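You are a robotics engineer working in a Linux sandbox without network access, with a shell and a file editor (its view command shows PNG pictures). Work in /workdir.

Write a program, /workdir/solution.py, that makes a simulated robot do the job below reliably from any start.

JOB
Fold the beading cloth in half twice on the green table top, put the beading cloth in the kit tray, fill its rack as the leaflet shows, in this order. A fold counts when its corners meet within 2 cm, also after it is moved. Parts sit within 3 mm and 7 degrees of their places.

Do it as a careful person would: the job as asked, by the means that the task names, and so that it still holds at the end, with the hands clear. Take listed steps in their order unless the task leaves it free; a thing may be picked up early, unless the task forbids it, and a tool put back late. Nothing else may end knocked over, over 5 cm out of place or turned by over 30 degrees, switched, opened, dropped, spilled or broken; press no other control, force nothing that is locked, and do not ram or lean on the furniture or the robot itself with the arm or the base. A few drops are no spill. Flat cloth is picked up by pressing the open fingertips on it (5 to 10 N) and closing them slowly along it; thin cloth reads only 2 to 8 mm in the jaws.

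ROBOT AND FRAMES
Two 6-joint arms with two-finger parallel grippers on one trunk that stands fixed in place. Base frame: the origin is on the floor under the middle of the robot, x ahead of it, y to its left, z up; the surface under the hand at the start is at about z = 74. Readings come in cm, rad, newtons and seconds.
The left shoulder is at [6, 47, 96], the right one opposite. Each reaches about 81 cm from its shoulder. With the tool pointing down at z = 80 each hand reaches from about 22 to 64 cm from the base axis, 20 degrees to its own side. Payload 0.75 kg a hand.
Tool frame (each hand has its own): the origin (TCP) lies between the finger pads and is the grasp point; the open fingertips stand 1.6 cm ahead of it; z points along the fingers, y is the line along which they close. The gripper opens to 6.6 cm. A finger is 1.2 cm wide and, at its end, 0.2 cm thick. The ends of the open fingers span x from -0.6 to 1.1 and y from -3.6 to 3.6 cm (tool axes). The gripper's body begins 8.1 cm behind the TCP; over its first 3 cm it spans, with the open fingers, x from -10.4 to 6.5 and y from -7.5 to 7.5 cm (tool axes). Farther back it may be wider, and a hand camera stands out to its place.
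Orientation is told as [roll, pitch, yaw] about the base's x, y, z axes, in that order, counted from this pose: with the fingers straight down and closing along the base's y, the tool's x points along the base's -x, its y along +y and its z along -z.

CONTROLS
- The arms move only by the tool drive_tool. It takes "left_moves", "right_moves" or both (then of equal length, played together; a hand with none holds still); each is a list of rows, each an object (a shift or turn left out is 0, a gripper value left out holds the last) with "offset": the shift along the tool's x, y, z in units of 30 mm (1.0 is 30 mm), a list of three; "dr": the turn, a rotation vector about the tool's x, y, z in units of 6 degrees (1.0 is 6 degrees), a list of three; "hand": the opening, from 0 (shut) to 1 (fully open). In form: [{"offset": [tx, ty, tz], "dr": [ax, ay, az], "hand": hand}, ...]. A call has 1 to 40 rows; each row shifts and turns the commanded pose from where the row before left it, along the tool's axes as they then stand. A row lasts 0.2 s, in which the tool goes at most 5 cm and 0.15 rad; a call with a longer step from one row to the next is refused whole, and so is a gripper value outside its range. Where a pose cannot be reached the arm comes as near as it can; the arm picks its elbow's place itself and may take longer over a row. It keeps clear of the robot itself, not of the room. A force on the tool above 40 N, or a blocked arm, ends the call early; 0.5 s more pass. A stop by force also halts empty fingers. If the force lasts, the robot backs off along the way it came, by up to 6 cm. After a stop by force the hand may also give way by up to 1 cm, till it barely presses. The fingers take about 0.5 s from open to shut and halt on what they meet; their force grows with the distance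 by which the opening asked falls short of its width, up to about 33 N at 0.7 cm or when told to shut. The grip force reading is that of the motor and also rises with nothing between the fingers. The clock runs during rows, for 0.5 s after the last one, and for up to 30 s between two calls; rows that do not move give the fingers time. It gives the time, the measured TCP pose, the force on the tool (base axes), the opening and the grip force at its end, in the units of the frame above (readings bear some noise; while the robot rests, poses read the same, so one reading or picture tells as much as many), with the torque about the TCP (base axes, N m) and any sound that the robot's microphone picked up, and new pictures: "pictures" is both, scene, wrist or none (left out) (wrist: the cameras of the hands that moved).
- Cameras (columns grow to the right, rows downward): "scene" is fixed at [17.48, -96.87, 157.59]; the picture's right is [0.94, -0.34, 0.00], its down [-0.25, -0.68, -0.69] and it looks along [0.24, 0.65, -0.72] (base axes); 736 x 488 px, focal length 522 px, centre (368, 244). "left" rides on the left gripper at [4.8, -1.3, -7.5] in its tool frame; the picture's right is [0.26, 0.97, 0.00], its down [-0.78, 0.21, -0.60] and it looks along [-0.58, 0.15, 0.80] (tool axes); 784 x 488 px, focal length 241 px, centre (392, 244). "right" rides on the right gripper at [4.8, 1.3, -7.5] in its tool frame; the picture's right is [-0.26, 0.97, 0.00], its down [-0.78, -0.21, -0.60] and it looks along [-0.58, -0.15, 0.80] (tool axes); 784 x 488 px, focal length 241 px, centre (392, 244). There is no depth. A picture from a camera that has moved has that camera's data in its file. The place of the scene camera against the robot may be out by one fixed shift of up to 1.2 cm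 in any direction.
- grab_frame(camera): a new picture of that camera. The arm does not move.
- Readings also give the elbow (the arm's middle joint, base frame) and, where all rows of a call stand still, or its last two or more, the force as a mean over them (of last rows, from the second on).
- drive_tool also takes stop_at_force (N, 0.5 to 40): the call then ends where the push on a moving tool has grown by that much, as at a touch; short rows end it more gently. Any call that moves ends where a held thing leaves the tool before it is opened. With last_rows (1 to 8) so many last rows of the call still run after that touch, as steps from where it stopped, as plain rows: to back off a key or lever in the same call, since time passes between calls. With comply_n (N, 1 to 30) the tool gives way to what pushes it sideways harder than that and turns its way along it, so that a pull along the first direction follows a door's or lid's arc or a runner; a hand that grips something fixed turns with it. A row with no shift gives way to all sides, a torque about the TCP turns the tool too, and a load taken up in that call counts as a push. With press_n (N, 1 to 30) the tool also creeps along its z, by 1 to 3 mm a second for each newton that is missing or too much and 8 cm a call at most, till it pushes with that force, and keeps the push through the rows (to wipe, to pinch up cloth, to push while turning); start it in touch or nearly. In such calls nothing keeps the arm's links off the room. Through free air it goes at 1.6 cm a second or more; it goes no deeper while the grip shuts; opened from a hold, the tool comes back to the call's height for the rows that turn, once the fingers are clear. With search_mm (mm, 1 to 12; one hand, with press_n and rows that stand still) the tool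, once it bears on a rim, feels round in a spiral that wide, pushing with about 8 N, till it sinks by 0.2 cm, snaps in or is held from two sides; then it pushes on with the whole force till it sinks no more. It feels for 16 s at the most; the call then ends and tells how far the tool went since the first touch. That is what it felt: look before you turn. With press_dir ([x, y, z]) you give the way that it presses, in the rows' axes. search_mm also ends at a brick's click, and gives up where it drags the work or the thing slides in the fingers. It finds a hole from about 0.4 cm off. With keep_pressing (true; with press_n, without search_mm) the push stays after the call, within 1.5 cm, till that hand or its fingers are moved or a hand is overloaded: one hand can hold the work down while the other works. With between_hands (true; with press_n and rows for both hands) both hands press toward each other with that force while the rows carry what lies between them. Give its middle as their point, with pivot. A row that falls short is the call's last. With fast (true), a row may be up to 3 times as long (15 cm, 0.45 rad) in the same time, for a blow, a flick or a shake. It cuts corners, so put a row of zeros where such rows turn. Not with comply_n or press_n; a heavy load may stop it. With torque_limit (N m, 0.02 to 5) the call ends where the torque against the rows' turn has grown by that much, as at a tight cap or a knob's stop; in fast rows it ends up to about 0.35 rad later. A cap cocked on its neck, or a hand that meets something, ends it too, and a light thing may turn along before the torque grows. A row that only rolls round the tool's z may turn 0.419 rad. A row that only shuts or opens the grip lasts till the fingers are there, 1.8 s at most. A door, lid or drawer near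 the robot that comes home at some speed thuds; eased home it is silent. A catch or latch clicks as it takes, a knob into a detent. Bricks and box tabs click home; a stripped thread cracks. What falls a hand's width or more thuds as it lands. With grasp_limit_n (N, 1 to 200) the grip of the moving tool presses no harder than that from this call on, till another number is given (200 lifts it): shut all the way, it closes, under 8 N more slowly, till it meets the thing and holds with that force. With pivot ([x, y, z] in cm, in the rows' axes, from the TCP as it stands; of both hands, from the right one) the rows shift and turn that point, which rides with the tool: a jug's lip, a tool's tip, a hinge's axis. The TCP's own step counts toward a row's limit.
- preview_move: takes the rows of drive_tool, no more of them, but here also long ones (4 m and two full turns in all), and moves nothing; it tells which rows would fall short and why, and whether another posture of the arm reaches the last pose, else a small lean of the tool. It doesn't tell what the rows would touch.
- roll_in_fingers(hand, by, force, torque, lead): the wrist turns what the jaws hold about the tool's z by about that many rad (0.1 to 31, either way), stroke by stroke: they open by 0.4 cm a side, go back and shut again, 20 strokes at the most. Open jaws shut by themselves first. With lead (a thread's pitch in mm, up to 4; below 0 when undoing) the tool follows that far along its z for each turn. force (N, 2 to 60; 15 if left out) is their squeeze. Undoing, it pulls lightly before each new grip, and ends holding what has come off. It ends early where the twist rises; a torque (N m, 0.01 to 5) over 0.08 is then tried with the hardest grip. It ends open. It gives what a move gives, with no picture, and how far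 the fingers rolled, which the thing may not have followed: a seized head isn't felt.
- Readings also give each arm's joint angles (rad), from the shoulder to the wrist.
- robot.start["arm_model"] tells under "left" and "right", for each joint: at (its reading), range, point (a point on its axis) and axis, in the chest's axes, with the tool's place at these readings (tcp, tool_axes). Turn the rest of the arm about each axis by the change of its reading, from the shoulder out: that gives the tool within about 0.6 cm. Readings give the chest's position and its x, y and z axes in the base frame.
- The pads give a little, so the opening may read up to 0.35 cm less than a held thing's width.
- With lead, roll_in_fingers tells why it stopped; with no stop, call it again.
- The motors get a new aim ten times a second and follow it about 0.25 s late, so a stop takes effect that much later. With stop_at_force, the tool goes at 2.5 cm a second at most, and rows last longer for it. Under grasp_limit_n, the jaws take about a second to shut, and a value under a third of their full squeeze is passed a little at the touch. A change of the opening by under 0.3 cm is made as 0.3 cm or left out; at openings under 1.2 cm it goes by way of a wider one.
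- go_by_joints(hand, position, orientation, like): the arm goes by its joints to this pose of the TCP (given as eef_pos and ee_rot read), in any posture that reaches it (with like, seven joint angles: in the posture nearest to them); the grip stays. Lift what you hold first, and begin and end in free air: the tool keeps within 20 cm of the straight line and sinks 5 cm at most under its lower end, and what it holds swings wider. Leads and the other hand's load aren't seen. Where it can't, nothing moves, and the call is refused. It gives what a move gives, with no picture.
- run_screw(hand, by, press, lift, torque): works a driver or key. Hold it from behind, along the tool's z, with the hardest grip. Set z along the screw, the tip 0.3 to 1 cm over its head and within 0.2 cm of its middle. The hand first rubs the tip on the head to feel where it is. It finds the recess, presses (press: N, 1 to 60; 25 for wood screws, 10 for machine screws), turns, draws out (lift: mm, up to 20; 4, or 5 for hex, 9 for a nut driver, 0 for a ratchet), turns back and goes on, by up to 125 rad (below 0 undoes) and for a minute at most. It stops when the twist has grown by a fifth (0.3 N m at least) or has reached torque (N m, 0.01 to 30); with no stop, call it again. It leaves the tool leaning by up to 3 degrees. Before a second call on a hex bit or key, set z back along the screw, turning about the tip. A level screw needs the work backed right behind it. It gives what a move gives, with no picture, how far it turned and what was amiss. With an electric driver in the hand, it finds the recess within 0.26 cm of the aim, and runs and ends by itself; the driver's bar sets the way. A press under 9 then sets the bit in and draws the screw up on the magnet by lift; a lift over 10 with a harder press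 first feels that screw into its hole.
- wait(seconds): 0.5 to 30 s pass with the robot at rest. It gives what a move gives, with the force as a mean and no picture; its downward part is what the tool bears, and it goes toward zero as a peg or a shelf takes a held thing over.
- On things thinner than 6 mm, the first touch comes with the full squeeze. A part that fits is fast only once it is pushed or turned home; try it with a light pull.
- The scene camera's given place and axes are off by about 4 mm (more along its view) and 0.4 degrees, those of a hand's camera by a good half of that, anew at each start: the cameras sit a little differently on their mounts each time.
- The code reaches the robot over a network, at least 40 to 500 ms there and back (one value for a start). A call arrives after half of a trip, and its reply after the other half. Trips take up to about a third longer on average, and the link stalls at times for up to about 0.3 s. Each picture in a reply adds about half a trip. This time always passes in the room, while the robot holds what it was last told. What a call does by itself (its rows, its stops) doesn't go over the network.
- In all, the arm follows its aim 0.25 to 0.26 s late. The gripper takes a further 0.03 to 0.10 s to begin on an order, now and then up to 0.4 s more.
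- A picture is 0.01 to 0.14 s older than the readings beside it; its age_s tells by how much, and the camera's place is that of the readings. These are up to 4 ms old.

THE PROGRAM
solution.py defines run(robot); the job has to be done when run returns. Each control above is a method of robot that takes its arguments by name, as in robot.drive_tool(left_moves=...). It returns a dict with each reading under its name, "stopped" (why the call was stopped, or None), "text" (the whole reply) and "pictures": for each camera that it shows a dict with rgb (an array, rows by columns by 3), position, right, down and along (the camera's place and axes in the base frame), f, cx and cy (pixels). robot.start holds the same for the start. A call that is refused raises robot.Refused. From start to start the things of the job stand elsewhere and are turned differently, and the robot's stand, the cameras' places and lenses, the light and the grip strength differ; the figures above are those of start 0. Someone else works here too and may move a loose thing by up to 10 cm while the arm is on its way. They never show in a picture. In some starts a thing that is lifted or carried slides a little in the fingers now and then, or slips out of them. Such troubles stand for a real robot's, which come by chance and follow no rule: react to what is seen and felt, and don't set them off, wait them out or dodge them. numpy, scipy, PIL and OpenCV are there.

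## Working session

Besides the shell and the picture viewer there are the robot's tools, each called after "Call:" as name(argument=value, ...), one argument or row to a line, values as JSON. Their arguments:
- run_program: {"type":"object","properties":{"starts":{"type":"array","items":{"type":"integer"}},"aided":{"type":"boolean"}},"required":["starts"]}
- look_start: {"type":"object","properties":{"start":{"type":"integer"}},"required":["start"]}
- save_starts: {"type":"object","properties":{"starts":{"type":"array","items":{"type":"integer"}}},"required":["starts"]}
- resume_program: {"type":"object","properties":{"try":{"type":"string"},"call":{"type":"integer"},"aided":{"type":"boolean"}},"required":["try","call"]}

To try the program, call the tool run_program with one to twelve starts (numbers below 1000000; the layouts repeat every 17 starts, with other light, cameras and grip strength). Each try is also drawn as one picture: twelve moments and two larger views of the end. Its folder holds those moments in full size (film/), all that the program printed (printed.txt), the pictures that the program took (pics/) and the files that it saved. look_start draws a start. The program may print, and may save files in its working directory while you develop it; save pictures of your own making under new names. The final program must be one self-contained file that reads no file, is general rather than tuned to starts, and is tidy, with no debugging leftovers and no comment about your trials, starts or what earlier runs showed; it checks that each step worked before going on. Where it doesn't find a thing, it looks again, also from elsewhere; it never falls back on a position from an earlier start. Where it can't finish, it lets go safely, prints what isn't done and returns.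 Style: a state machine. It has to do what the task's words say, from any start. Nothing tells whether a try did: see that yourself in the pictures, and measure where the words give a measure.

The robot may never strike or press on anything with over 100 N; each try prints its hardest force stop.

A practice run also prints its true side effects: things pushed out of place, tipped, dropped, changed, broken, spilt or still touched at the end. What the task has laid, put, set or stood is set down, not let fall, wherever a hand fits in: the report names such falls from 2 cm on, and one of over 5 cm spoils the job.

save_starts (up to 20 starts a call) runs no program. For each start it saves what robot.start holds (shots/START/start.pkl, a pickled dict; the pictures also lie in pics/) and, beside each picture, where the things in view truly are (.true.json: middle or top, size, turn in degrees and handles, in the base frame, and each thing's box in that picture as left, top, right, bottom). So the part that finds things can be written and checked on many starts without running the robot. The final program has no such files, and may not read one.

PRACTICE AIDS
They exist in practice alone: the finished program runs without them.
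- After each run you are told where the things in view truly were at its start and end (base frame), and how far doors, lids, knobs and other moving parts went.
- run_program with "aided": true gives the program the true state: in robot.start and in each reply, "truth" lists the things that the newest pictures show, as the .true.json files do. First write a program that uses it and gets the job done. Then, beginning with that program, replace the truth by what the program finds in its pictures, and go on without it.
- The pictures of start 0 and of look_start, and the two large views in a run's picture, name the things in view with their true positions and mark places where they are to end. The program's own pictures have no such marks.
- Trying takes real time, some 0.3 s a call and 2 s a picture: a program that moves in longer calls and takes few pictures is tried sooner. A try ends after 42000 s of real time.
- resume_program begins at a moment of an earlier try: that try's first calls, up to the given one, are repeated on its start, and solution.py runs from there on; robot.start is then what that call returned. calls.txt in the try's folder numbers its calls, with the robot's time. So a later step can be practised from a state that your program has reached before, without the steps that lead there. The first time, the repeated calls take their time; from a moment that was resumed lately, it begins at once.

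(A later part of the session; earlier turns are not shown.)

```bash
cd /workdir && cat src/c_world.py src/d_rig.py
```

```text
# -------------------------------------------------------------- calibration

class World:
    """Kalman filter over both arms' errors and the poses of the table and the tray."""

    ARM_SPREAD = np.array([0.045] * 6 + [0.008] * 4 + [0.4] * 3 + [0.25] * 9)
    PLAY = np.array([0.12, 0.12, 0.1, 0.004, 0.004, 0.004])  # what no model of the arm foretells

    def __init__(self):
        n = len(self.ARM_SPREAD)
        self.slots = {"left": slice(0, n), "right": slice(n, 2 * n)}
        self.state = np.zeros(2 * n + 6)
        self.spread = np.diag(np.r_[self.ARM_SPREAD, self.ARM_SPREAD, 4.0, 4.0, 0.06, 1.0, 1.0, 0.04] ** 2)
        self.mount = {side: mounted_camera(side, np.zeros(6)) for side in SIDES}
        self.table_found = self.tray_found = False
        self.filled = set()  # the parts that sit in the rack
        self.rest = {side: np.zeros(6) for side in SIDES}  # the play that each hand's last picture showed
        for side in SIDES:  # the TCP is known to be read nearly right
            A = np.zeros((3, len(self.state)))
            A[:, self.slots[side]] = self.error_terms(side, np.array([40.0, 20.0 * SIGN[side], 85.0]), attitude(0))[:3]
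            gain = self.spread @ A.T @ np.linalg.inv(A @ self.spread @ A.T + 0.5 ** 2 * np.eye(3))
            self.spread -= gain @ A @ self.spread

    @property
    def table(self):
        return self.state[-6:-3]

    @property
    def tray(self):
        return self.state[-3:]

    @staticmethod
    def error_terms(side, p, R):
        """How joint offsets, sag and a smooth position error shift and turn the tool."""
        axes, places = arm_joints(side, p, R)
        joints = np.vstack([np.cross(axes, p - places).T, axes.T])
        weight = p - 10 * R[:, 2] - 4 * R[:, 0]
        load = (np.cross(weight - places, -UP) * axes).sum(axis=1) / [1, 45, 30, 5, 5, 1]
        where = (p - [40.0, 20.0 * SIGN[side], 85.0]) / 20
        field = np.kron(np.r_[1.0, where], np.eye(3))
        return np.hstack([joints, (joints * load)[:, 1:5], np.vstack([field, 0 * field])])

    def error(self, side, p, R):
        return self.error_terms(side, p, R) @ self.state[self.slots[side]] + self.rest[side]

    def true_pose(self, side, p, R):
        e = self.error(side, p, R)
        return p + e[:3], turn(e[3:]) @ R

    def read_pose(self, side, p, R):
        """The reading at which the tool truly has this pose."""
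        q, Q = p, R
        for _ in range(2):
            e = self.error(side, q, Q)
            q, Q = p - e[:3], turn(-e[3:]) @ R
        return q, Q

    def camera(self, side, p, R):
        centre, axes = self.mount[side]
        return p + R @ centre, R @ axes

    def on_table(self, points, margin=0.0):
        return (abs(into_frame(self.table, points)[..., :2]) < TABLE_HALF - margin).all(axis=-1)

    def in_tray(self, points, margin=0.0):
        local = into_frame(self.tray, points)
        return (abs(local[..., 0] - TRAY_LENGTH / 2) < TRAY_LENGTH / 2 + margin) & (abs(local[..., 1]) < TRAY_HALF + margin)

    def floor(self, points):
        """The height of what lies under points: the table, the rack, the tray's rim or its floor."""
        local = into_frame(self.tray, points)
        well = (abs(local[..., :2] - WELL) < WELL_HALF).all(axis=-1)
        return np.select([~self.in_tray(points), well, local[..., 0] < RACK_DEPTH], [TABLE_Z, TRAY_FLOOR_Z, RACK_Z], RIM_Z)

    def set_tray(self, pose):
        self.state[-3:] = pose
        self.spread[-3:, :] = self.spread[:, -3:] = 0.0
        self.spread[-3:, -3:] = np.diag([0.7, 0.7, 0.025]) ** 2
        self.tray_found = True

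    def doubt_tray(self, shift):
        """Allow for the tray having slid by about this much."""
        self.spread[-3:, -3:] += np.diag([shift, shift, shift / 25]) ** 2

    def seat(self, name):
        """A part as it sits in its place."""
        return Part(name, from_frame(self.tray, [RACK_X, *SEATS[name][:2]]))

    def on_rack(self):
        """All that stands up from the rack."""
        pin = Part("pin", from_frame(self.tray, [RACK_X, PIN_Y, RACK_Z]))
        return [pin] + [self.seat(name) for name in self.filled] if self.tray_found else []

    def edges(self, view):
        """Known edges as (kind, points, tangents) in their own frames, outside to the left."""
        (x, y), z = TABLE_HALF, TABLE_Z - 0.1
        eye = into_frame(self.table, view.centre)
        out = [("table", *segment((-x, y, z), (x, y, z), 50)), ("table", *segment((x, -y, z), (-x, -y, z), 50)),
               ("seam", *segment((x, y, z), (x, -y, z), 80))]
        if eye[0] > -x:
            out.append(("table", *segment((-x, -y, z), (-x, y, z), 120)))
        if self.tray_found:
            eye, w = into_frame(self.tray, view.centre), TRAY_HALF
            near = RACK_Z if eye[0] > 0 else TABLE_Z
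            out.append(("tray", *segment((0, -w, near), (0, w, near), 30)))
            for s in (1, -1):
                if s * eye[1] < w:
                    for a, b, top in ((0, RACK_DEPTH, RACK_Z), (RACK_DEPTH + 1, TRAY_LENGTH, RIM_Z)):
                        out.append(("tray", *segment(*[(a, s * w, top), (b, s * w, top)][::s], int(b - a))))
            for name, (y, radius) in HOLES.items():
                if name not in self.filled:
                    points, tangents = circle(np.array([RACK_X, y, RACK_Z]), radius)
                    out.append(("hole", points, -tangents))
        return out

    def locate(self, side, view, p, R):
        """Fit the true tool pose of a picture to the known edges; view.tool gets it."""
        A = np.zeros((12, len(self.state)))
        A[:6, self.slots[side]] = self.error_terms(side, p, R)
        A[6:, -6:] = np.eye(6)
        mean = A @ self.state
        prior = A @ self.spread @ A.T + np.diag(np.r_[self.PLAY, np.zeros(6)] ** 2)
        precision = np.linalg.inv(prior)

        def pixels(z, points, on_tray):
            placed = np.where(on_tray[:, None], from_frame(z[9:], points), from_frame(z[6:9], points))
            return project(placed, *self.camera(side, p + z[:3], turn(z[3:6]) @ R), view.lens)

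        def settle(z):
            view.tool = (p + z[:3], turn(z[3:6]) @ R)
            view.centre, view.axes = self.camera(side, *view.tool)

        z, spread, information = mean, prior, np.zeros((12, 12))
        settle(z)
        edges = self.edges(view)
        kinds = np.concatenate([[kind] * len(points) for kind, points, _ in edges])
        points, tangents = (np.vstack([edge[k] for edge in edges]) for k in (1, 2))
        on_tray = (kinds == "tray") | (kinds == "hole")
        for least in (4.0, 4.0, 3.0, 2.5, 2.0):
            uv = pixels(z, points, on_tray)
            normal = unit(pixels(z, points + 0.01 * tangents, on_tray) - uv)[:, ::-1] * [1, -1]
            J = np.array([((pixels(z + d, points, on_tray) - uv) * normal).sum(axis=1) for d in np.eye(12) * 1e-5]).T / 1e-5
            reach = least + 3 * np.sqrt(((J @ spread) * J).sum(axis=1))
            placed = np.where(on_tray[:, None], from_frame(z[9:], points), from_frame(z[6:9], points))
            span = view.lens[0] / norm(placed - view.centre)
            usable = view.sees(placed) & (reach < np.where(kinds == "hole", 1.3 * span, np.where(on_tray, 45, 150)))
            found, hit = self.find_edges(view, kinds, uv, normal, np.minimum(reach, 70), usable)
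            if hit.sum() < 12:
                break
            scale = np.maximum(reach[hit] / 4, 0.7)
            for shrink in (2.0, 1.0, 0.5):
                z, information = robust_fit(
                    lambda x: ((pixels(x, points[hit], on_tray[hit]) - found[hit]) * normal[hit]).sum(axis=1),
                    z, mean, precision, np.maximum(scale * shrink, 0.7), rounds=2)
            information *= 0.25  # neighbouring edge points share their errors
            spread = np.linalg.inv(precision + 0.3 * information)
            settle(z)
            close = hit & (abs(((pixels(z, points, on_tray) - found) * normal).sum(axis=1)) < 1.2)
            view.rack_fit = int((close & (kinds == "hole")).sum())
            view.tray_share = (close & on_tray).sum() / max((view.sees(placed) & on_tray).sum(), 1)
            view.fit = (int(close.sum()), int(hit.sum()), int(usable.sum()), found[close], found[hit & ~close])  #DBG
        view.z, view.info, view.surprise = z, information, z - mean  #DBG
        gain = self.spread @ A.T @ precision
        self.state = self.state + gain @ (z - mean)
        self.spread = self.spread - gain @ (prior - np.linalg.inv(precision + information)) @ gain.T
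        self.rest[side] = z[:6] - A[:6] @ self.state

    @staticmethod
    def find_edges(view, kinds, uv, normal, reach, usable):
        """Search across each edge for the change of colour that belongs to its kind."""
        found, hit = uv.copy(), np.zeros(len(uv), bool)
        looks = {"table": (view.tint, 0.035), "seam": (view.blue.clip(0, 0.3), 0.045),
                 "tray": (-view.red.clip(0, 0.25), 0.04), "hole": (view.light, 0.15)}
        table, cloth = view.is_table().astype(np.float32), view.is_cloth().astype(np.float32)
        for kind, (image, least) in looks.items():
            i = np.flatnonzero(usable & (kinds == kind))
            if len(i) == 0:
                continue
            offset, strength = scan(image, uv[i], normal[i], reach[i])
            found[i] = uv[i] + normal[i] * offset[:, None]
            aside = (2.5 if kind == "hole" else 4.0) * normal[i]
            inner, outer = found[i] - aside, found[i] + aside
            good = (strength > least) & view.open_at(inner) & view.open_at(outer)
            good &= (sample(cloth, inner) < 0.5) | (kind == "hole")
            if kind == "table":
                good &= (sample(table, inner) > 0.5) & (sample(table, outer) < 0.5) & (sample(cloth, outer) < 0.5)
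                good &= sample(view.rgb[..., 1], outer) < 248
            elif kind == "seam":
                good &= (sample(table, inner) > 0.5) & (sample(view.blue, outer) > 0.12) & (sample(view.red, outer) < 0.04)
            elif kind == "tray":
                good &= sample(view.red, outer) < 0.07
            else:
                good &= sample(view.is_wood().astype(np.float32), outer) + (sample(view.rgb[..., 1], outer) > 240) > 0.5
            hit[i] = good
        return found, hit

    def find_table(self, views):
        """Lay the table's rectangle over the green that the pictures show."""
        cell = 1.0
        grid = level_grid((-30, -130), (150, 130), cell, TABLE_Z)
        votes = np.zeros(grid.shape[:2], np.float32)
        for view in views:
            green, seen = view.from_above(view.is_table(), grid)
            unclear = (view.rgb.max(axis=2) < 0.35 * view.level) | (view.rgb[..., 1] > 248) | view.is_cloth()
            votes += seen * (green - 0.4 * (1 - green) * (1 - view.from_above(unclear, grid)[0]))
        size = np.round(2 * TABLE_HALF / cell).astype(int)
        score = cv2.boxFilter(votes, -1, (int(size[1]), int(size[0])), normalize=False, borderType=cv2.BORDER_CONSTANT)
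        if score.max() < 400:
            return False
        best = score > score.max() - 10
        self.state[-6:-3] = np.r_[grid[best].mean(axis=0)[:2], 0.0]
        self.table_found = True
        return True

    def search_tray(self, views):
        """The poses at which the tray's outline best covers the wood on the table, the likeliest first."""
        cell, peaks, poses = 0.4, [], []
        local = level_grid((-3, -TRAY_HALF - 3), (TRAY_LENGTH + 3, TRAY_HALF + 3), cell, RIM_Z)
        inside = (abs(local[..., 0] - TRAY_LENGTH / 2) < TRAY_LENGTH / 2) & (abs(local[..., 1]) < TRAY_HALF)
        template = np.where(inside, 1.0, -1.5).astype(np.float32)
        for y, radius in HOLES.values():
            template[np.hypot(local[..., 0] - RACK_X, local[..., 1] - y) < radius] = -3.0
        wood = [(view.is_wood() & (view.rgb[..., 0] > 0.8 * view.level)) * 1.0 - view.is_table() for view in views]
        for yaw in self.table[2] + np.radians(np.arange(-24, 25, 2)):
            grid = from_frame((*self.table[:2], yaw), level_grid((-40, -68), (40, 68), cell, RIM_Z))
            votes = np.mean([np.multiply(*view.from_above(image, grid)) for view, image in zip(views, wood)], axis=0)
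            score = cv2.matchTemplate(votes * self.on_table(grid), template, cv2.TM_CCORR) * cell ** 2
            for i, j in np.argwhere((score == cv2.dilate(score, np.ones((41, 41), np.uint8))) & (score > 60)):
                peaks.append((score[i, j], np.r_[(grid[i, j] - turn(UP * yaw) @ local[0, 0])[:2], yaw]))
        for score, pose in sorted(peaks, key=lambda peak: -peak[0]):
            if all(norm((pose - other)[:2]) > 10 for other in poses):
                poses.append(pose)
                dbg("tray score", round(score), pose)  #DBG
        return poses[:4]

# ------------------------------------------------------------------- motion

class Rig:
    """Both arms, moved in true poses, and their calibrated cameras."""

    def __init__(self, robot):
        self.robot, self.reply, self.world = robot, robot.start, World()
        self.green = {side: (-0.085, -0.2) for side in SIDES}
        self.aim = {side: self.reading(side) for side in SIDES}  # the commanded poses, as read
        self.held = dict.fromkeys(SIDES)  # the part in each hand, in the tool frame
        self.calls = 0  #DBG
        self.truth = robot.start.get("truth")  #DBG

    def reading(self, side):
        R = Rotation.from_euler("xyz", self.reply[side + "_ee_rot"]).as_matrix() @ POINTING_DOWN
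        return np.array(self.reply[side + "_eef_pos"]), R

    def pose(self, side):
        return self.world.true_pose(side, *self.reading(side))

    def tip(self, side):
        p, R = self.pose(side)
        return p + R[:, 2] * TIP

    def opening(self, side):
        return self.reply[side + "_opening"]

    def row_axes(self, side, direction):
        """A true direction in the axes of the hand's rows."""
        p, R = self.pose(side)
        (a, Q), (b, _) = (self.world.read_pose(side, q, R) for q in (p, p + direction))
        return Q.T @ (b - a)

    def catch_up(self, *sides):
        """Count further moves from where the hands have got to, so that their sag is made up for."""
        for side in sides:
            self.aim[side] = self.reading(side)

    def drive(self, rows, **options):
        """Play each side's rows; returns why the arms stopped early, or None."""
        count = max(len(r) for r in rows.values())
        for first in range(0, count, 40):
            chunk = {side: (r + [{}] * (count - len(r)))[first:first + 40] for side, r in rows.items()}
            extras = {key: value for key, value in options.items() if key != "pictures" or first + 40 >= count}
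            self.reply = self.robot.drive_tool(**{side + "_moves": r for side, r in chunk.items()}, **extras)
            stopped = self.reply["stopped"]
            for side, played in chunk.items():
                p, R = self.aim[side]
                for row in played:
                    p, R = p + R @ row.get("offset", (0, 0, 0)) * 3, R @ turn(np.radians(row.get("dr", (0, 0, 0))) * 6)
                q, Q = self.reading(side)
                behind = max(norm(p - q), 15 * norm(turn_between(Q, R)))
                self.aim[side] = (q, Q) if stopped or "press_n" in options or behind > 2.5 else (p, R)
                if behind > 4.0 and "press_n" not in options:
                    stopped = stopped or f"the {side} arm fell short"
                    dbg("SHORT", side, p - q, np.degrees(turn_between(Q, R)), self.reply[side + "_joint angles"], self.reply["text"][:300].replace("\n", " "))  #DBG
            self.calls += 1  #DBG
            self.truth = self.reply.get("truth") or self.truth  #DBG
            dbg(f"  [{self.calls}] t{self.reply['t']} w{time.time() - T0:.0f} n{count}", *[f"{s[0]} {self.pose(s)[0]} {np.degrees(self.pose(s)[1][2, 1]):.2f} F{self.reply[s + '_wrist_force'][2]} T{(self.pose(s)[1].T @ self.reply[s + '_torque'])[0]:.2f} o{self.opening(s)} g{self.reply[s + '_gripper_force']}" for s in rows], *options.keys(), self.reply["stopped"] or "")  #DBG
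            for side, part in self.held.items():
                if part and self.opening(side) < part.radius:
                    self.held[side] = None
                    raise Interrupted(f"the {part.name} has slipped out")
            if stopped:
                break
        return stopped

    def rows(self, ways, step=3.5, jaw=None):
        """Rows that take the hands together through their lists of true poses.

        A pose may have the jaws' opening as a third item; jaw sets it at once.
        """
        rows = {side: [] for side in ways}
        now = {side: self.aim[side] for side in ways}
        width = {side: self.opening(side) for side in ways}
        for stage in zip(*ways.values()):
            goals = {side: self.world.read_pose(side, *pose[:2]) for side, pose in zip(ways, stage)}
            legs = {side: (p - now[side][0], now[side][1].T @ turn_between(now[side][1], R)) for side, (p, R) in goals.items()}
            count = int(max(np.ceil(max(norm(d) / step, norm(w) / min(0.14, 0.05 * step), 1)) for d, w in legs.values()))
            for (side, (d, w)), pose in zip(legs.items(), stage):
                for i in range(count):
                    R = now[side][1] @ turn(w * i / count)
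                    row = {"offset": (R.T @ d / count / 3).tolist(), "dr": (np.degrees(w) / count / 6).tolist()}
                    if len(pose) > 2:
                        row["hand"] = float(np.clip(np.interp(i + 1, [0, count], [width[side], pose[2]]) / JAW, 0, 1))
                    elif jaw is not None:
                        row["hand"] = float(np.clip(jaw / JAW, 0, 1))
                    rows[side].append(row)
                width[side] = pose[2] if len(pose) > 2 else width[side]
            now = goals
        return rows

    def move(self, ways, step=3.5, jaw=None, rest=0, **options):
        stopped = self.drive({side: r + [{}] * rest for side, r in self.rows(ways, step, jaw).items()}, **options)
        if stopped:
            raise Interrupted(stopped)

    def untangle(self, side):
        """Park an arm by its joints if its wrist has flipped over or is near a stop."""
        *_, roll, bend, twist = self.reply[side + "_joint angles"]
        if abs(roll) > 1.9 or bend < 0.3 or abs(twist) > 2.95:
            p, R = self.world.read_pose(side, *PARKED[side])
            angles = Rotation.from_matrix(R @ POINTING_DOWN).as_euler("xyz")
            self.reply = self.robot.go_by_joints(hand=side, position=p.tolist(), orientation=angles.tolist(), like=USUAL_POSTURE)
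            self.catch_up(side)
            self.calls += 1; dbg("UNTANGLED", side, self.pose(side)[0], self.reply[side + "_joint angles"], self.reply["text"][:200].replace("\n", " "))  #DBG

    def jaws(self, side, width, **options):
        return self.drive({side: [{"hand": float(np.clip(width / JAW, 0, 1))}] * 2}, **options)

    def press(self, rows, force, **options):
        """Play each side's rows, or so many still ones, while the hands press straight down."""
        down = np.mean([self.row_axes(side, -UP) for side in rows], axis=0)
        rows = {side: [{}] * r if isinstance(r, int) else r for side, r in rows.items()}
        return self.drive(rows, press_n=force, press_dir=unit(down).tolist(), **options)

    @staticmethod
    def backed_off(side, p, R, rise):
        """A pose a little above this one, from which every joint comes down the same way."""
        axes, places = arm_joints(side, p, R)
        J = np.vstack([np.cross(axes, p - places).T, axes.T])
        back = np.linalg.lstsq(J, np.r_[UP * rise, 0, 0, 0], rcond=1e-3)[0]
        back[[1, 2, 4]] = np.where(back[[1, 2, 4]] < 0, -1, 1) * np.maximum(abs(back[[1, 2, 4]]), 0.018)
        back[[0, 3, 5]] = 0.014, -0.025, 0.03
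        d, w = np.split(J @ back, 2)
        return p + d, turn(w) @ R

    def settle(self, goals, within=0.15, tries=4, rise=1.0, **options):
        """Bring the hands exactly to their true poses; returns whether they are there.

        Each try comes down the same way, so friction holds the joints back
        alike and even a very small correction is followed.
        """
        for _ in range(tries):
            backs = {side: self.backed_off(side, p, R, rise) for side, (p, R) in goals.items()}
            ways = {side: [backs[side], backs[side], goal, goal, goal] for side, goal in goals.items()}
            self.move(ways, step=2.5, **options)
            self.catch_up(*goals)
            dbg("     settle", {s[0]: (p - self.pose(s)[0], np.degrees(turn_between(self.pose(s)[1], R))) for s, (p, R) in goals.items()})  #DBG
            goals = {side: (p, R) for side, (p, R) in goals.items()
                     if max(norm(p - self.pose(side)[0]), 20 * norm(turn_between(self.pose(side)[1], R))) > within}
            if not goals:
                return True
        return False

    def view(self, side, refit=True):
        """The hand's picture in the last reply, with the held part and the hand's pose fitted to it."""
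        if side not in self.reply["pictures"]:
            raise Interrupted("no picture came")
        view = View(self.reply["pictures"][side], self.green[side])
        self.green[side] = view.green
        view.centre, view.axes = self.world.mount[side]
        for sign in (1, -1):
            for hull in FINGER_HULLS:
                outline = np.round(view.pixel(place_finger(hull, self.opening(side), sign))).astype(np.int32)
                cv2.fillConvexPoly(view.blind, cv2.convexHull(outline), 1)
        view.blind = cv2.dilate(view.blind, np.ones((5, 5), np.uint8))
        fingers = np.packbits(view.blind)  #DBG
        if self.held[side]:
            view.slid = not self.held[side].trace(view) > (0.85 if refit else 0.45) * self.held[side].score > 0
            dbg("     held?", "%.2f of %.2f" % (self.held[side].trace(view), self.held[side].score))  #DBG
            if view.slid and refit:
                self.held[side] = in_the_jaws(self.held[side], view)
            self.held[side].cover(view, 0.08)
        view.tool = self.pose(side)
        view.centre, view.axes = self.world.camera(side, *view.tool)
        if self.world.table_found:
            blind = view.blind.copy()
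            for part in self.world.on_rack():
                part.cover(view, 0.25)
            self.world.locate(side, view, *self.reading(side))
            view.blind = blind
            dbg("     view", side, getattr(view, "fit", [0] * 3)[:3], view.rack_fit, "%.2f" % view.tray_share, view.surprise[:3], np.degrees(view.surprise[3:6]), view.surprise[9:])  #DBG
        pickle.dump(dict(side=side, pic=self.reply["pictures"][side], centre=view.centre, axes=view.axes, tool=view.tool, blind=fingers, opening=self.opening(side), reading=self.reading(side), truth=self.truth, world=self.world.__dict__, held=self.held[side] and self.held[side].__dict__, fit=getattr(view, "fit", None)), open(f"v{self.calls:03d}_{side}.pkl", "wb"))  #DBG
        return view

    def look(self, ways, **options):
        """Move, come to rest and return each moved hand's view."""
        self.move(ways, pictures="wrist", **{"rest": 2, **options})
        return {side: self.view(side) for side in ways}
```

```bash
cd /workdir && cat src/f_parts.py; cat lg.sh; cat e23.py; cat t37.py
```

```text
# -------------------------------------------------------------------- parts

class Part:
    """A round part: a stack of cylinders (from, to, radius, look) along an axis from its foot."""

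    def __init__(self, name, foot, axis=UP):
        self.name, self.foot, self.axis = name, np.array(foot, float), unit(axis)
        self.height, self.sections = SHAPES[name]
        self.radius = max(section[2] for section in self.sections)
        self.range, self.score = np.inf, 0.0  # from how far it was seen, and how well

    def at(self, height):
        return self.foot + self.axis * height

    @property
    def middle(self):
        return self.at(self.height / 2)

    @property
    def upright(self):
        return self.axis[2] > 0.9

    def moved(self, shift, rotation=np.eye(3), about=0.0):
        """The part shifted, and turned about the point at this height of its axis."""
        axis = rotation @ self.axis
        return Part(self.name, self.at(about) + shift - axis * about, axis)

    def into(self, p, R):
        return Part(self.name, R.T @ (self.foot - p), R.T @ self.axis)

    def out_of(self, p, R):
        return Part(self.name, p + R @ self.foot, R @ self.axis)

    def depth_of(self, points):
        """How deep points lie in the part; below zero they are outside."""
        z = (points - self.foot) @ self.axis
        r = norm(points - self.foot - z[..., None] * self.axis)
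        return np.max([np.minimum(radius - r, np.minimum(z - low, high - z)) for low, high, radius, _ in self.sections], axis=0)

    def outlines(self, view, margin=0.0):
        """Each section's look and its outline in the picture, the farthest first."""
        ring = circle(np.zeros(3), 1.0, self.axis, 20)[0]
        for low, high, radius, look in sorted(self.sections, key=lambda s: -norm(self.at((s[0] + s[1]) / 2) - view.centre)):
            rims = np.vstack([self.at(z) + ring * (radius + margin) for z in (low - margin, high + margin)])
            yield look, cv2.convexHull(view.pixel(rims).clip(-2000, 2000).astype(np.float32))[:, 0]

    def cover(self, view, margin):
        """Mask the part in a picture."""
        if (self.middle - view.centre) @ view.axes[:, 2] > self.height / 2 + 1:
            for _, outline in self.outlines(view, margin):
                cv2.fillConvexPoly(view.blind, np.round(outline).astype(np.int32), 1)

    def match(self, view):
        """The area in cm2 by which the picture's colours speak for the part, and its area in sight."""
        outlines = list(self.outlines(view))
        corners = np.vstack([outline for _, outline in outlines])
        low = np.floor(corners.min(axis=0)).astype(int)
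        size = np.ceil(corners.max(axis=0)).astype(int) - low + 1
        if size.max() > 400:
            return 0.0, 0.0
        labels = np.zeros(size[::-1], np.uint8)
        for k, (_, outline) in enumerate(outlines):
            cv2.fillConvexPoly(labels, np.round((outline - low) * 16).astype(np.int32), k + 1, shift=4)
        votes = count = 0.0
        for k, (look, _) in enumerate(outlines):
            uv = np.argwhere(labels == k + 1)[:, ::-1] + low
            u, v = uv[view.open_at(uv)].T
            votes, count = votes + view.looks[look][v, u].sum(), count + len(u)
        cell = ((self.middle - view.centre) @ view.axes[:, 2] / view.lens[0]) ** 2
        return votes * cell, count * cell

    def matched(self, view, shifts, axes=(), about=0.0):
        """The part moved along shifts, and turned about axes, to where its colours agree best."""
        part, best = self, self.match(view)[0]
        for size in (0.8, 0.4, 0.2, 0.1):
            steps = [(s * size * np.asarray(d), np.eye(3)) for d in shifts for s in (1, -1)]
            steps += [(np.zeros(3), turn(s * size * 0.3 * np.asarray(a))) for a in axes for s in (1, -1)]
            for _ in range(4):
                rated = [(other.match(view)[0], other) for other in (part.moved(*step, about) for step in steps)]
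                score, other = max(rated, key=lambda pair: pair[0])
                if score <= best:
                    break
                part, best = other, score
        return part

    def spill(self, view, look):
        """The share of the part's close surroundings that has this look too."""
        outline = cv2.convexHull(np.vstack([outline for _, outline in self.outlines(view, 0.8)]))[:, 0]
        uv = np.linspace(outline, np.roll(outline, 1, axis=0), 4, endpoint=False).reshape(-1, 2)
        weight = np.tile(norm(outline - np.roll(outline, 1, axis=0)), 4) * view.open_at(uv)
        return float((sample(view.looks[look], uv) > 0) @ weight / (weight.sum() + 1.0))

    def edges(self, eye):
        """Points and tangents of the edges that show from a camera's place."""
        level = (eye - self.foot) @ self.axis
        aside = eye - self.at(level)
        found = []
        for low, high, radius, _ in self.sections:
            for z, faces_eye in ((low, level < low), (high, level > high)):
                points, tangents = circle(self.at(z), radius, self.axis, 40)
                front = (points - self.at(z)) @ aside > radius ** 2
                found.append((points[front != faces_eye], tangents[front != faces_eye]))
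            if norm(aside) > 1.2 * radius:
                for angle in np.array([1, -1]) * np.arccos(radius / norm(aside)):
                    rim = turn(self.axis * angle) @ unit(aside) * radius
                    found.append(segment(self.at(low) + rim, self.at(high) + rim, int(2.5 * (high - low)) + 1))
        points, tangents = (np.vstack(column) for column in zip(*found))
        rays = points[:, None] + unit(eye - points)[:, None] * np.arange(0.1, 7, 0.15)[:, None]
        shown = self.depth_of(rays).max(axis=1) < 0.02
        return points[shown], tangents[shown]

    def trace(self, view):
        """The share of the topmost section's edges that a picture shows just where they are due."""
        points, tangents = self.edges(view.centre)
        top = ((points - self.foot) @ self.axis > self.sections[-1][0] - 0.01) & view.sees(points)
        if top.sum() < 3:
            return 0.0
        offset, strength = scan(view.rgb, *view.edge_normals(points[top], tangents[top]), 3)
        return float(((abs(offset) < 1.2) & (strength > 0.04 * view.level)).mean())

    def slid(self, view, about):
        """Where a held part's edges show best after it has slid and turned between the pads."""
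        shifts = np.stack(np.meshgrid(np.arange(-0.6, 0.61, 0.06), 0.0, np.arange(-0.8, 1.6, 0.1)), axis=-1).reshape(-1, 3)
        rated = []
        for angle in np.radians(np.arange(-22, 22.1, 1.0)):
            part = self.moved(np.zeros(3), turn(LEFT * angle), about)
            points, tangents = part.edges(view.centre)
            normal, uv = view.edge_normals(points, tangents)[1], view.pixel(points + shifts[:, None])
            step = norm(sample(view.rgb, uv + 1.3 * normal) - sample(view.rgb, uv - 1.3 * normal)) / view.level
            seen = view.open_at(uv)
            score = (np.minimum(step, 0.16) * seen).sum(axis=1) / (seen.sum(axis=1) + 15)
            rated.append((score.max() - 0.02 * abs(angle), part.moved(shifts[score.argmax()])))
        return max(rated, key=lambda pair: pair[0])[1]

    def fitted(self, view, spread, frame=np.eye(3), about=0.0, reaches=(5, 3, 2)):
        """The part laid on its edges in a picture, and the share of them that were found.

        spread tells how far it may shift along, and turn about, the axes of frame.
        """
        x, share = np.zeros(6), 0.0
        precision = np.diag(np.array(spread, float) ** -2.0)
        pivot = self.at(about)

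        def part(e):
            return self.moved(frame @ e[:3], turn(frame @ e[3:]), about)

        def misfit(e):
            return ((view.pixel(pivot + frame @ e[:3] + arms @ turn(frame @ e[3:]).T) - found) * normal).sum(axis=1)

        for reach in reaches:
            points, tangents = part(x).edges(view.centre)
            seen = view.sees(points)
            if seen.sum() < 8:
                return self, 0.0
            uv, normal = view.edge_normals(points[seen], tangents[seen])
            offset, strength = scan(view.rgb, uv, normal, reach)
            hit = strength > 0.04 * view.level
            arms = ((points[seen] - pivot - frame @ x[:3]) @ turn(frame @ x[3:]))[hit]
            found, normal = (uv + normal * offset[:, None])[hit], normal[hit]
            if hit.sum() < 8:
                return self, 0.0
            x, _ = robust_fit(misfit, x, np.zeros(6), precision, max(reach / 3, 0.8), rounds=3)
            share = (abs(misfit(x)) < 1.2).sum() / seen.sum()
            view.fit = (0, 0, 0, found[abs(misfit(x)) < 1.2], found[abs(misfit(x)) >= 1.2])  #DBG
            view.pairs = (found, normal, points[seen][hit])  #DBG
        return part(x), share


def patches(name, view, world):
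    """(section, pixel) for each patch on the table that looks like one of a part's opaque sections."""
    sections = [section for section in SHAPES[name][1] if not section[3].endswith("beads")]
    by_top = cv2.dilate((view.looks[sections[-1][3]] > 0).astype(np.uint8), np.ones((15, 15), np.uint8))
    for section in sections:
        mask = by_top * (view.looks[section[3]] > 0) * (view.blind == 0)
        _, _, stats, centres = cv2.connectedComponentsWithStats(cv2.morphologyEx(mask, cv2.MORPH_OPEN, np.ones((3, 3), np.uint8)))
        for pixels, uv in zip(stats[1:, cv2.CC_STAT_AREA], centres[1:]):
            spot = view.on_plane(uv, TABLE_Z + 2.0)
            area = pixels * ((spot - view.centre) @ view.axes[:, 2] / view.lens[0]) ** 2
            if 0.4 < area < 60 and norm(spot - view.centre) < 55 and world.on_table(spot, -6.0):
                yield section, uv


def rest_poses(name, section, view, world, uv):
    """How a part may stand, and how it may lie, if this section of it shows at a pixel."""
    model = Part(name, np.zeros(3))
    low, high = section[:2]
    floor = float(world.floor(view.on_plane(uv, TABLE_Z + model.height / 2)))
    standing = Part(name, at_height(view.on_plane(uv, floor + 0.3 * low + 0.7 * high), floor))
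    spot = view.on_plane(uv, floor + model.radius)
    lying = [Part(name, spot - toward(a) * (low + high) / 2, toward(a)) for a in np.radians(np.arange(0, 360, 20))]
    return [standing] + sorted(lying, key=lambda part: -part.match(view)[0])[:2]


def settled_on_edges(part, view):
    """A resting part fitted to a picture, and the share of its edges that were found."""
    spread = (0.4, 0.4, 0.07, 0.002, 0.002, 0.002 if part.upright else 0.1)
    return part.fitted(view, spread, about=part.height / 2)


def in_the_jaws(part, view):
    """A held part fitted to a picture in the tool frame; it may have slid or turned between the pads."""
    pads = float((PAD - part.foot) @ part.axis)
    fits = [guess.fitted(view, (0.1, 0.03, 0.1, 0.006, 0.015, 0.006), about=pads, reaches=(3, 2))
            for guess in (part, part.slid(view, pads))]
    best, share = fits[int(fits[1][1] > fits[0][1] + 0.03)]
    if share < 0.4:
        return part
    best.score = best.trace(view)
    dbg("     held", best.foot, np.degrees(best.axis[:2]), "%.2f %.2f" % (fits[0][1], fits[1][1]))  #DBG
    return best


def find_parts(view, world, names):
    """The loose parts of these names that a picture shows, each with a score up to 2."""
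    candidates = []
    for name in names:
        for section, uv in patches(name, view, world):
            for guess in rest_poses(name, section, view, world, uv):
                part = guess.matched(view, (AHEAD, LEFT), () if guess.upright else (UP,), guess.height / 2)
                part, share = settled_on_edges(part, view)
                votes, in_sight = part.match(view)
                part.range = float(norm(part.middle - view.centre))
                part.score = share + votes / max(in_sight, 1.0) - 2 * part.spill(view, section[3])
                if not part.upright:  # from afar a standing part looks much the same
                    part.score -= 0.2 + 0.03 * max(part.range - 22, 0.0)
                part.why = "%.2f %.1f/%.1f %.2f" % (share, votes, in_sight, part.spill(view, section[3]))  #DBG
                whole = view.sees(part.edges(view.centre)[0]).mean() > 0.6
                if whole and part.score > 0.7 and world.on_table(part.middle, 0.8):
                    candidates.append(part)
    view.candidates = candidates  #DBG
    found = {}
    for part in sorted(candidates, key=lambda part: -part.score):
        rays = view.centre + np.linspace(0.5, 1.5, 80)[:, None] * (part.middle - view.centre)
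        if part.name not in found and all(other.depth_of(rays).max() < 0 for other in found.values()):
            found[part.name] = part
    return found
#!/bin/bash
# lg.sh RUN START from-regex [n] [filter]
awk -v pat="$3" '$0~pat{f=1} f' runs/$1_start$2/log.txt | grep -v -E "STATE NEXT|${5:-zzzz}" | head -${4:-30} | sed -e 's/  */ /g' -e 's/ w[0-9]* n/ n/' -e 's/ pictures//' -e 's/ press_dir//' -e 's/array//g' | cut -c1-165
import os
START=int(os.getcwd().split('start')[-1])
if START>=3000 and START<4000:
    VICTIMS=[('red tube','purple bobbin'),('needle case','wax'),('green tube','black bobbin'),('blue tube','needle case')][START%4]
    _pick=Job.pick; DONE=set()
    def pick(self):
        name=self.part; h,rig=self.handler,self.rig
        side=h.pick(name)
        if side and name in VICTIMS and name not in DONE:
            DONE.add(name); p,R=rig.pose(side)
            spot=at_height(p,TABLE_Z) if START%2 else h.clear_spots()[0]+LEFT*8
            poses=[]
            for yaw in np.radians(np.arange(0,360,15)):
                Q=attitude(yaw,np.radians(58),yaw+np.pi); poses.append((spot+UP*7.0,Q))
                Q=attitude(yaw,np.radians(58),yaw); poses.append((spot+UP*7.0,Q))
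            pose=h.easiest(side,poses,4,name)
            dbg('KNOCK',name,pose is not None)
            if pose:
                h.travel(side,*pose); rig.held[side]=None; rig.jaws(side,JAW); rig.drive({side:[{}]*8})
        return State.NEXT_PART
    Job.pick=pick
exec(open('dev/load.py').read())
ims=[]
for f in sys.argv[2:]:
    v=loadview('runs/'+f+'.pkl'); im=draw(v); im=np.ascontiguousarray(v.rgb.astype(np.uint8))
    W=v.W
    for p in W.on_rack()+[W.seat(sys.argv[1])]:
        for u in v.pixel(p.edges(v.centre)[0]): cv2.circle(im,tuple(np.round(u).astype(int).tolist()),1,(255,0,255),-1)
    ims.append(im[:300,100:700])
    print(W.tray)
sheet(ims,2,1.05)
```

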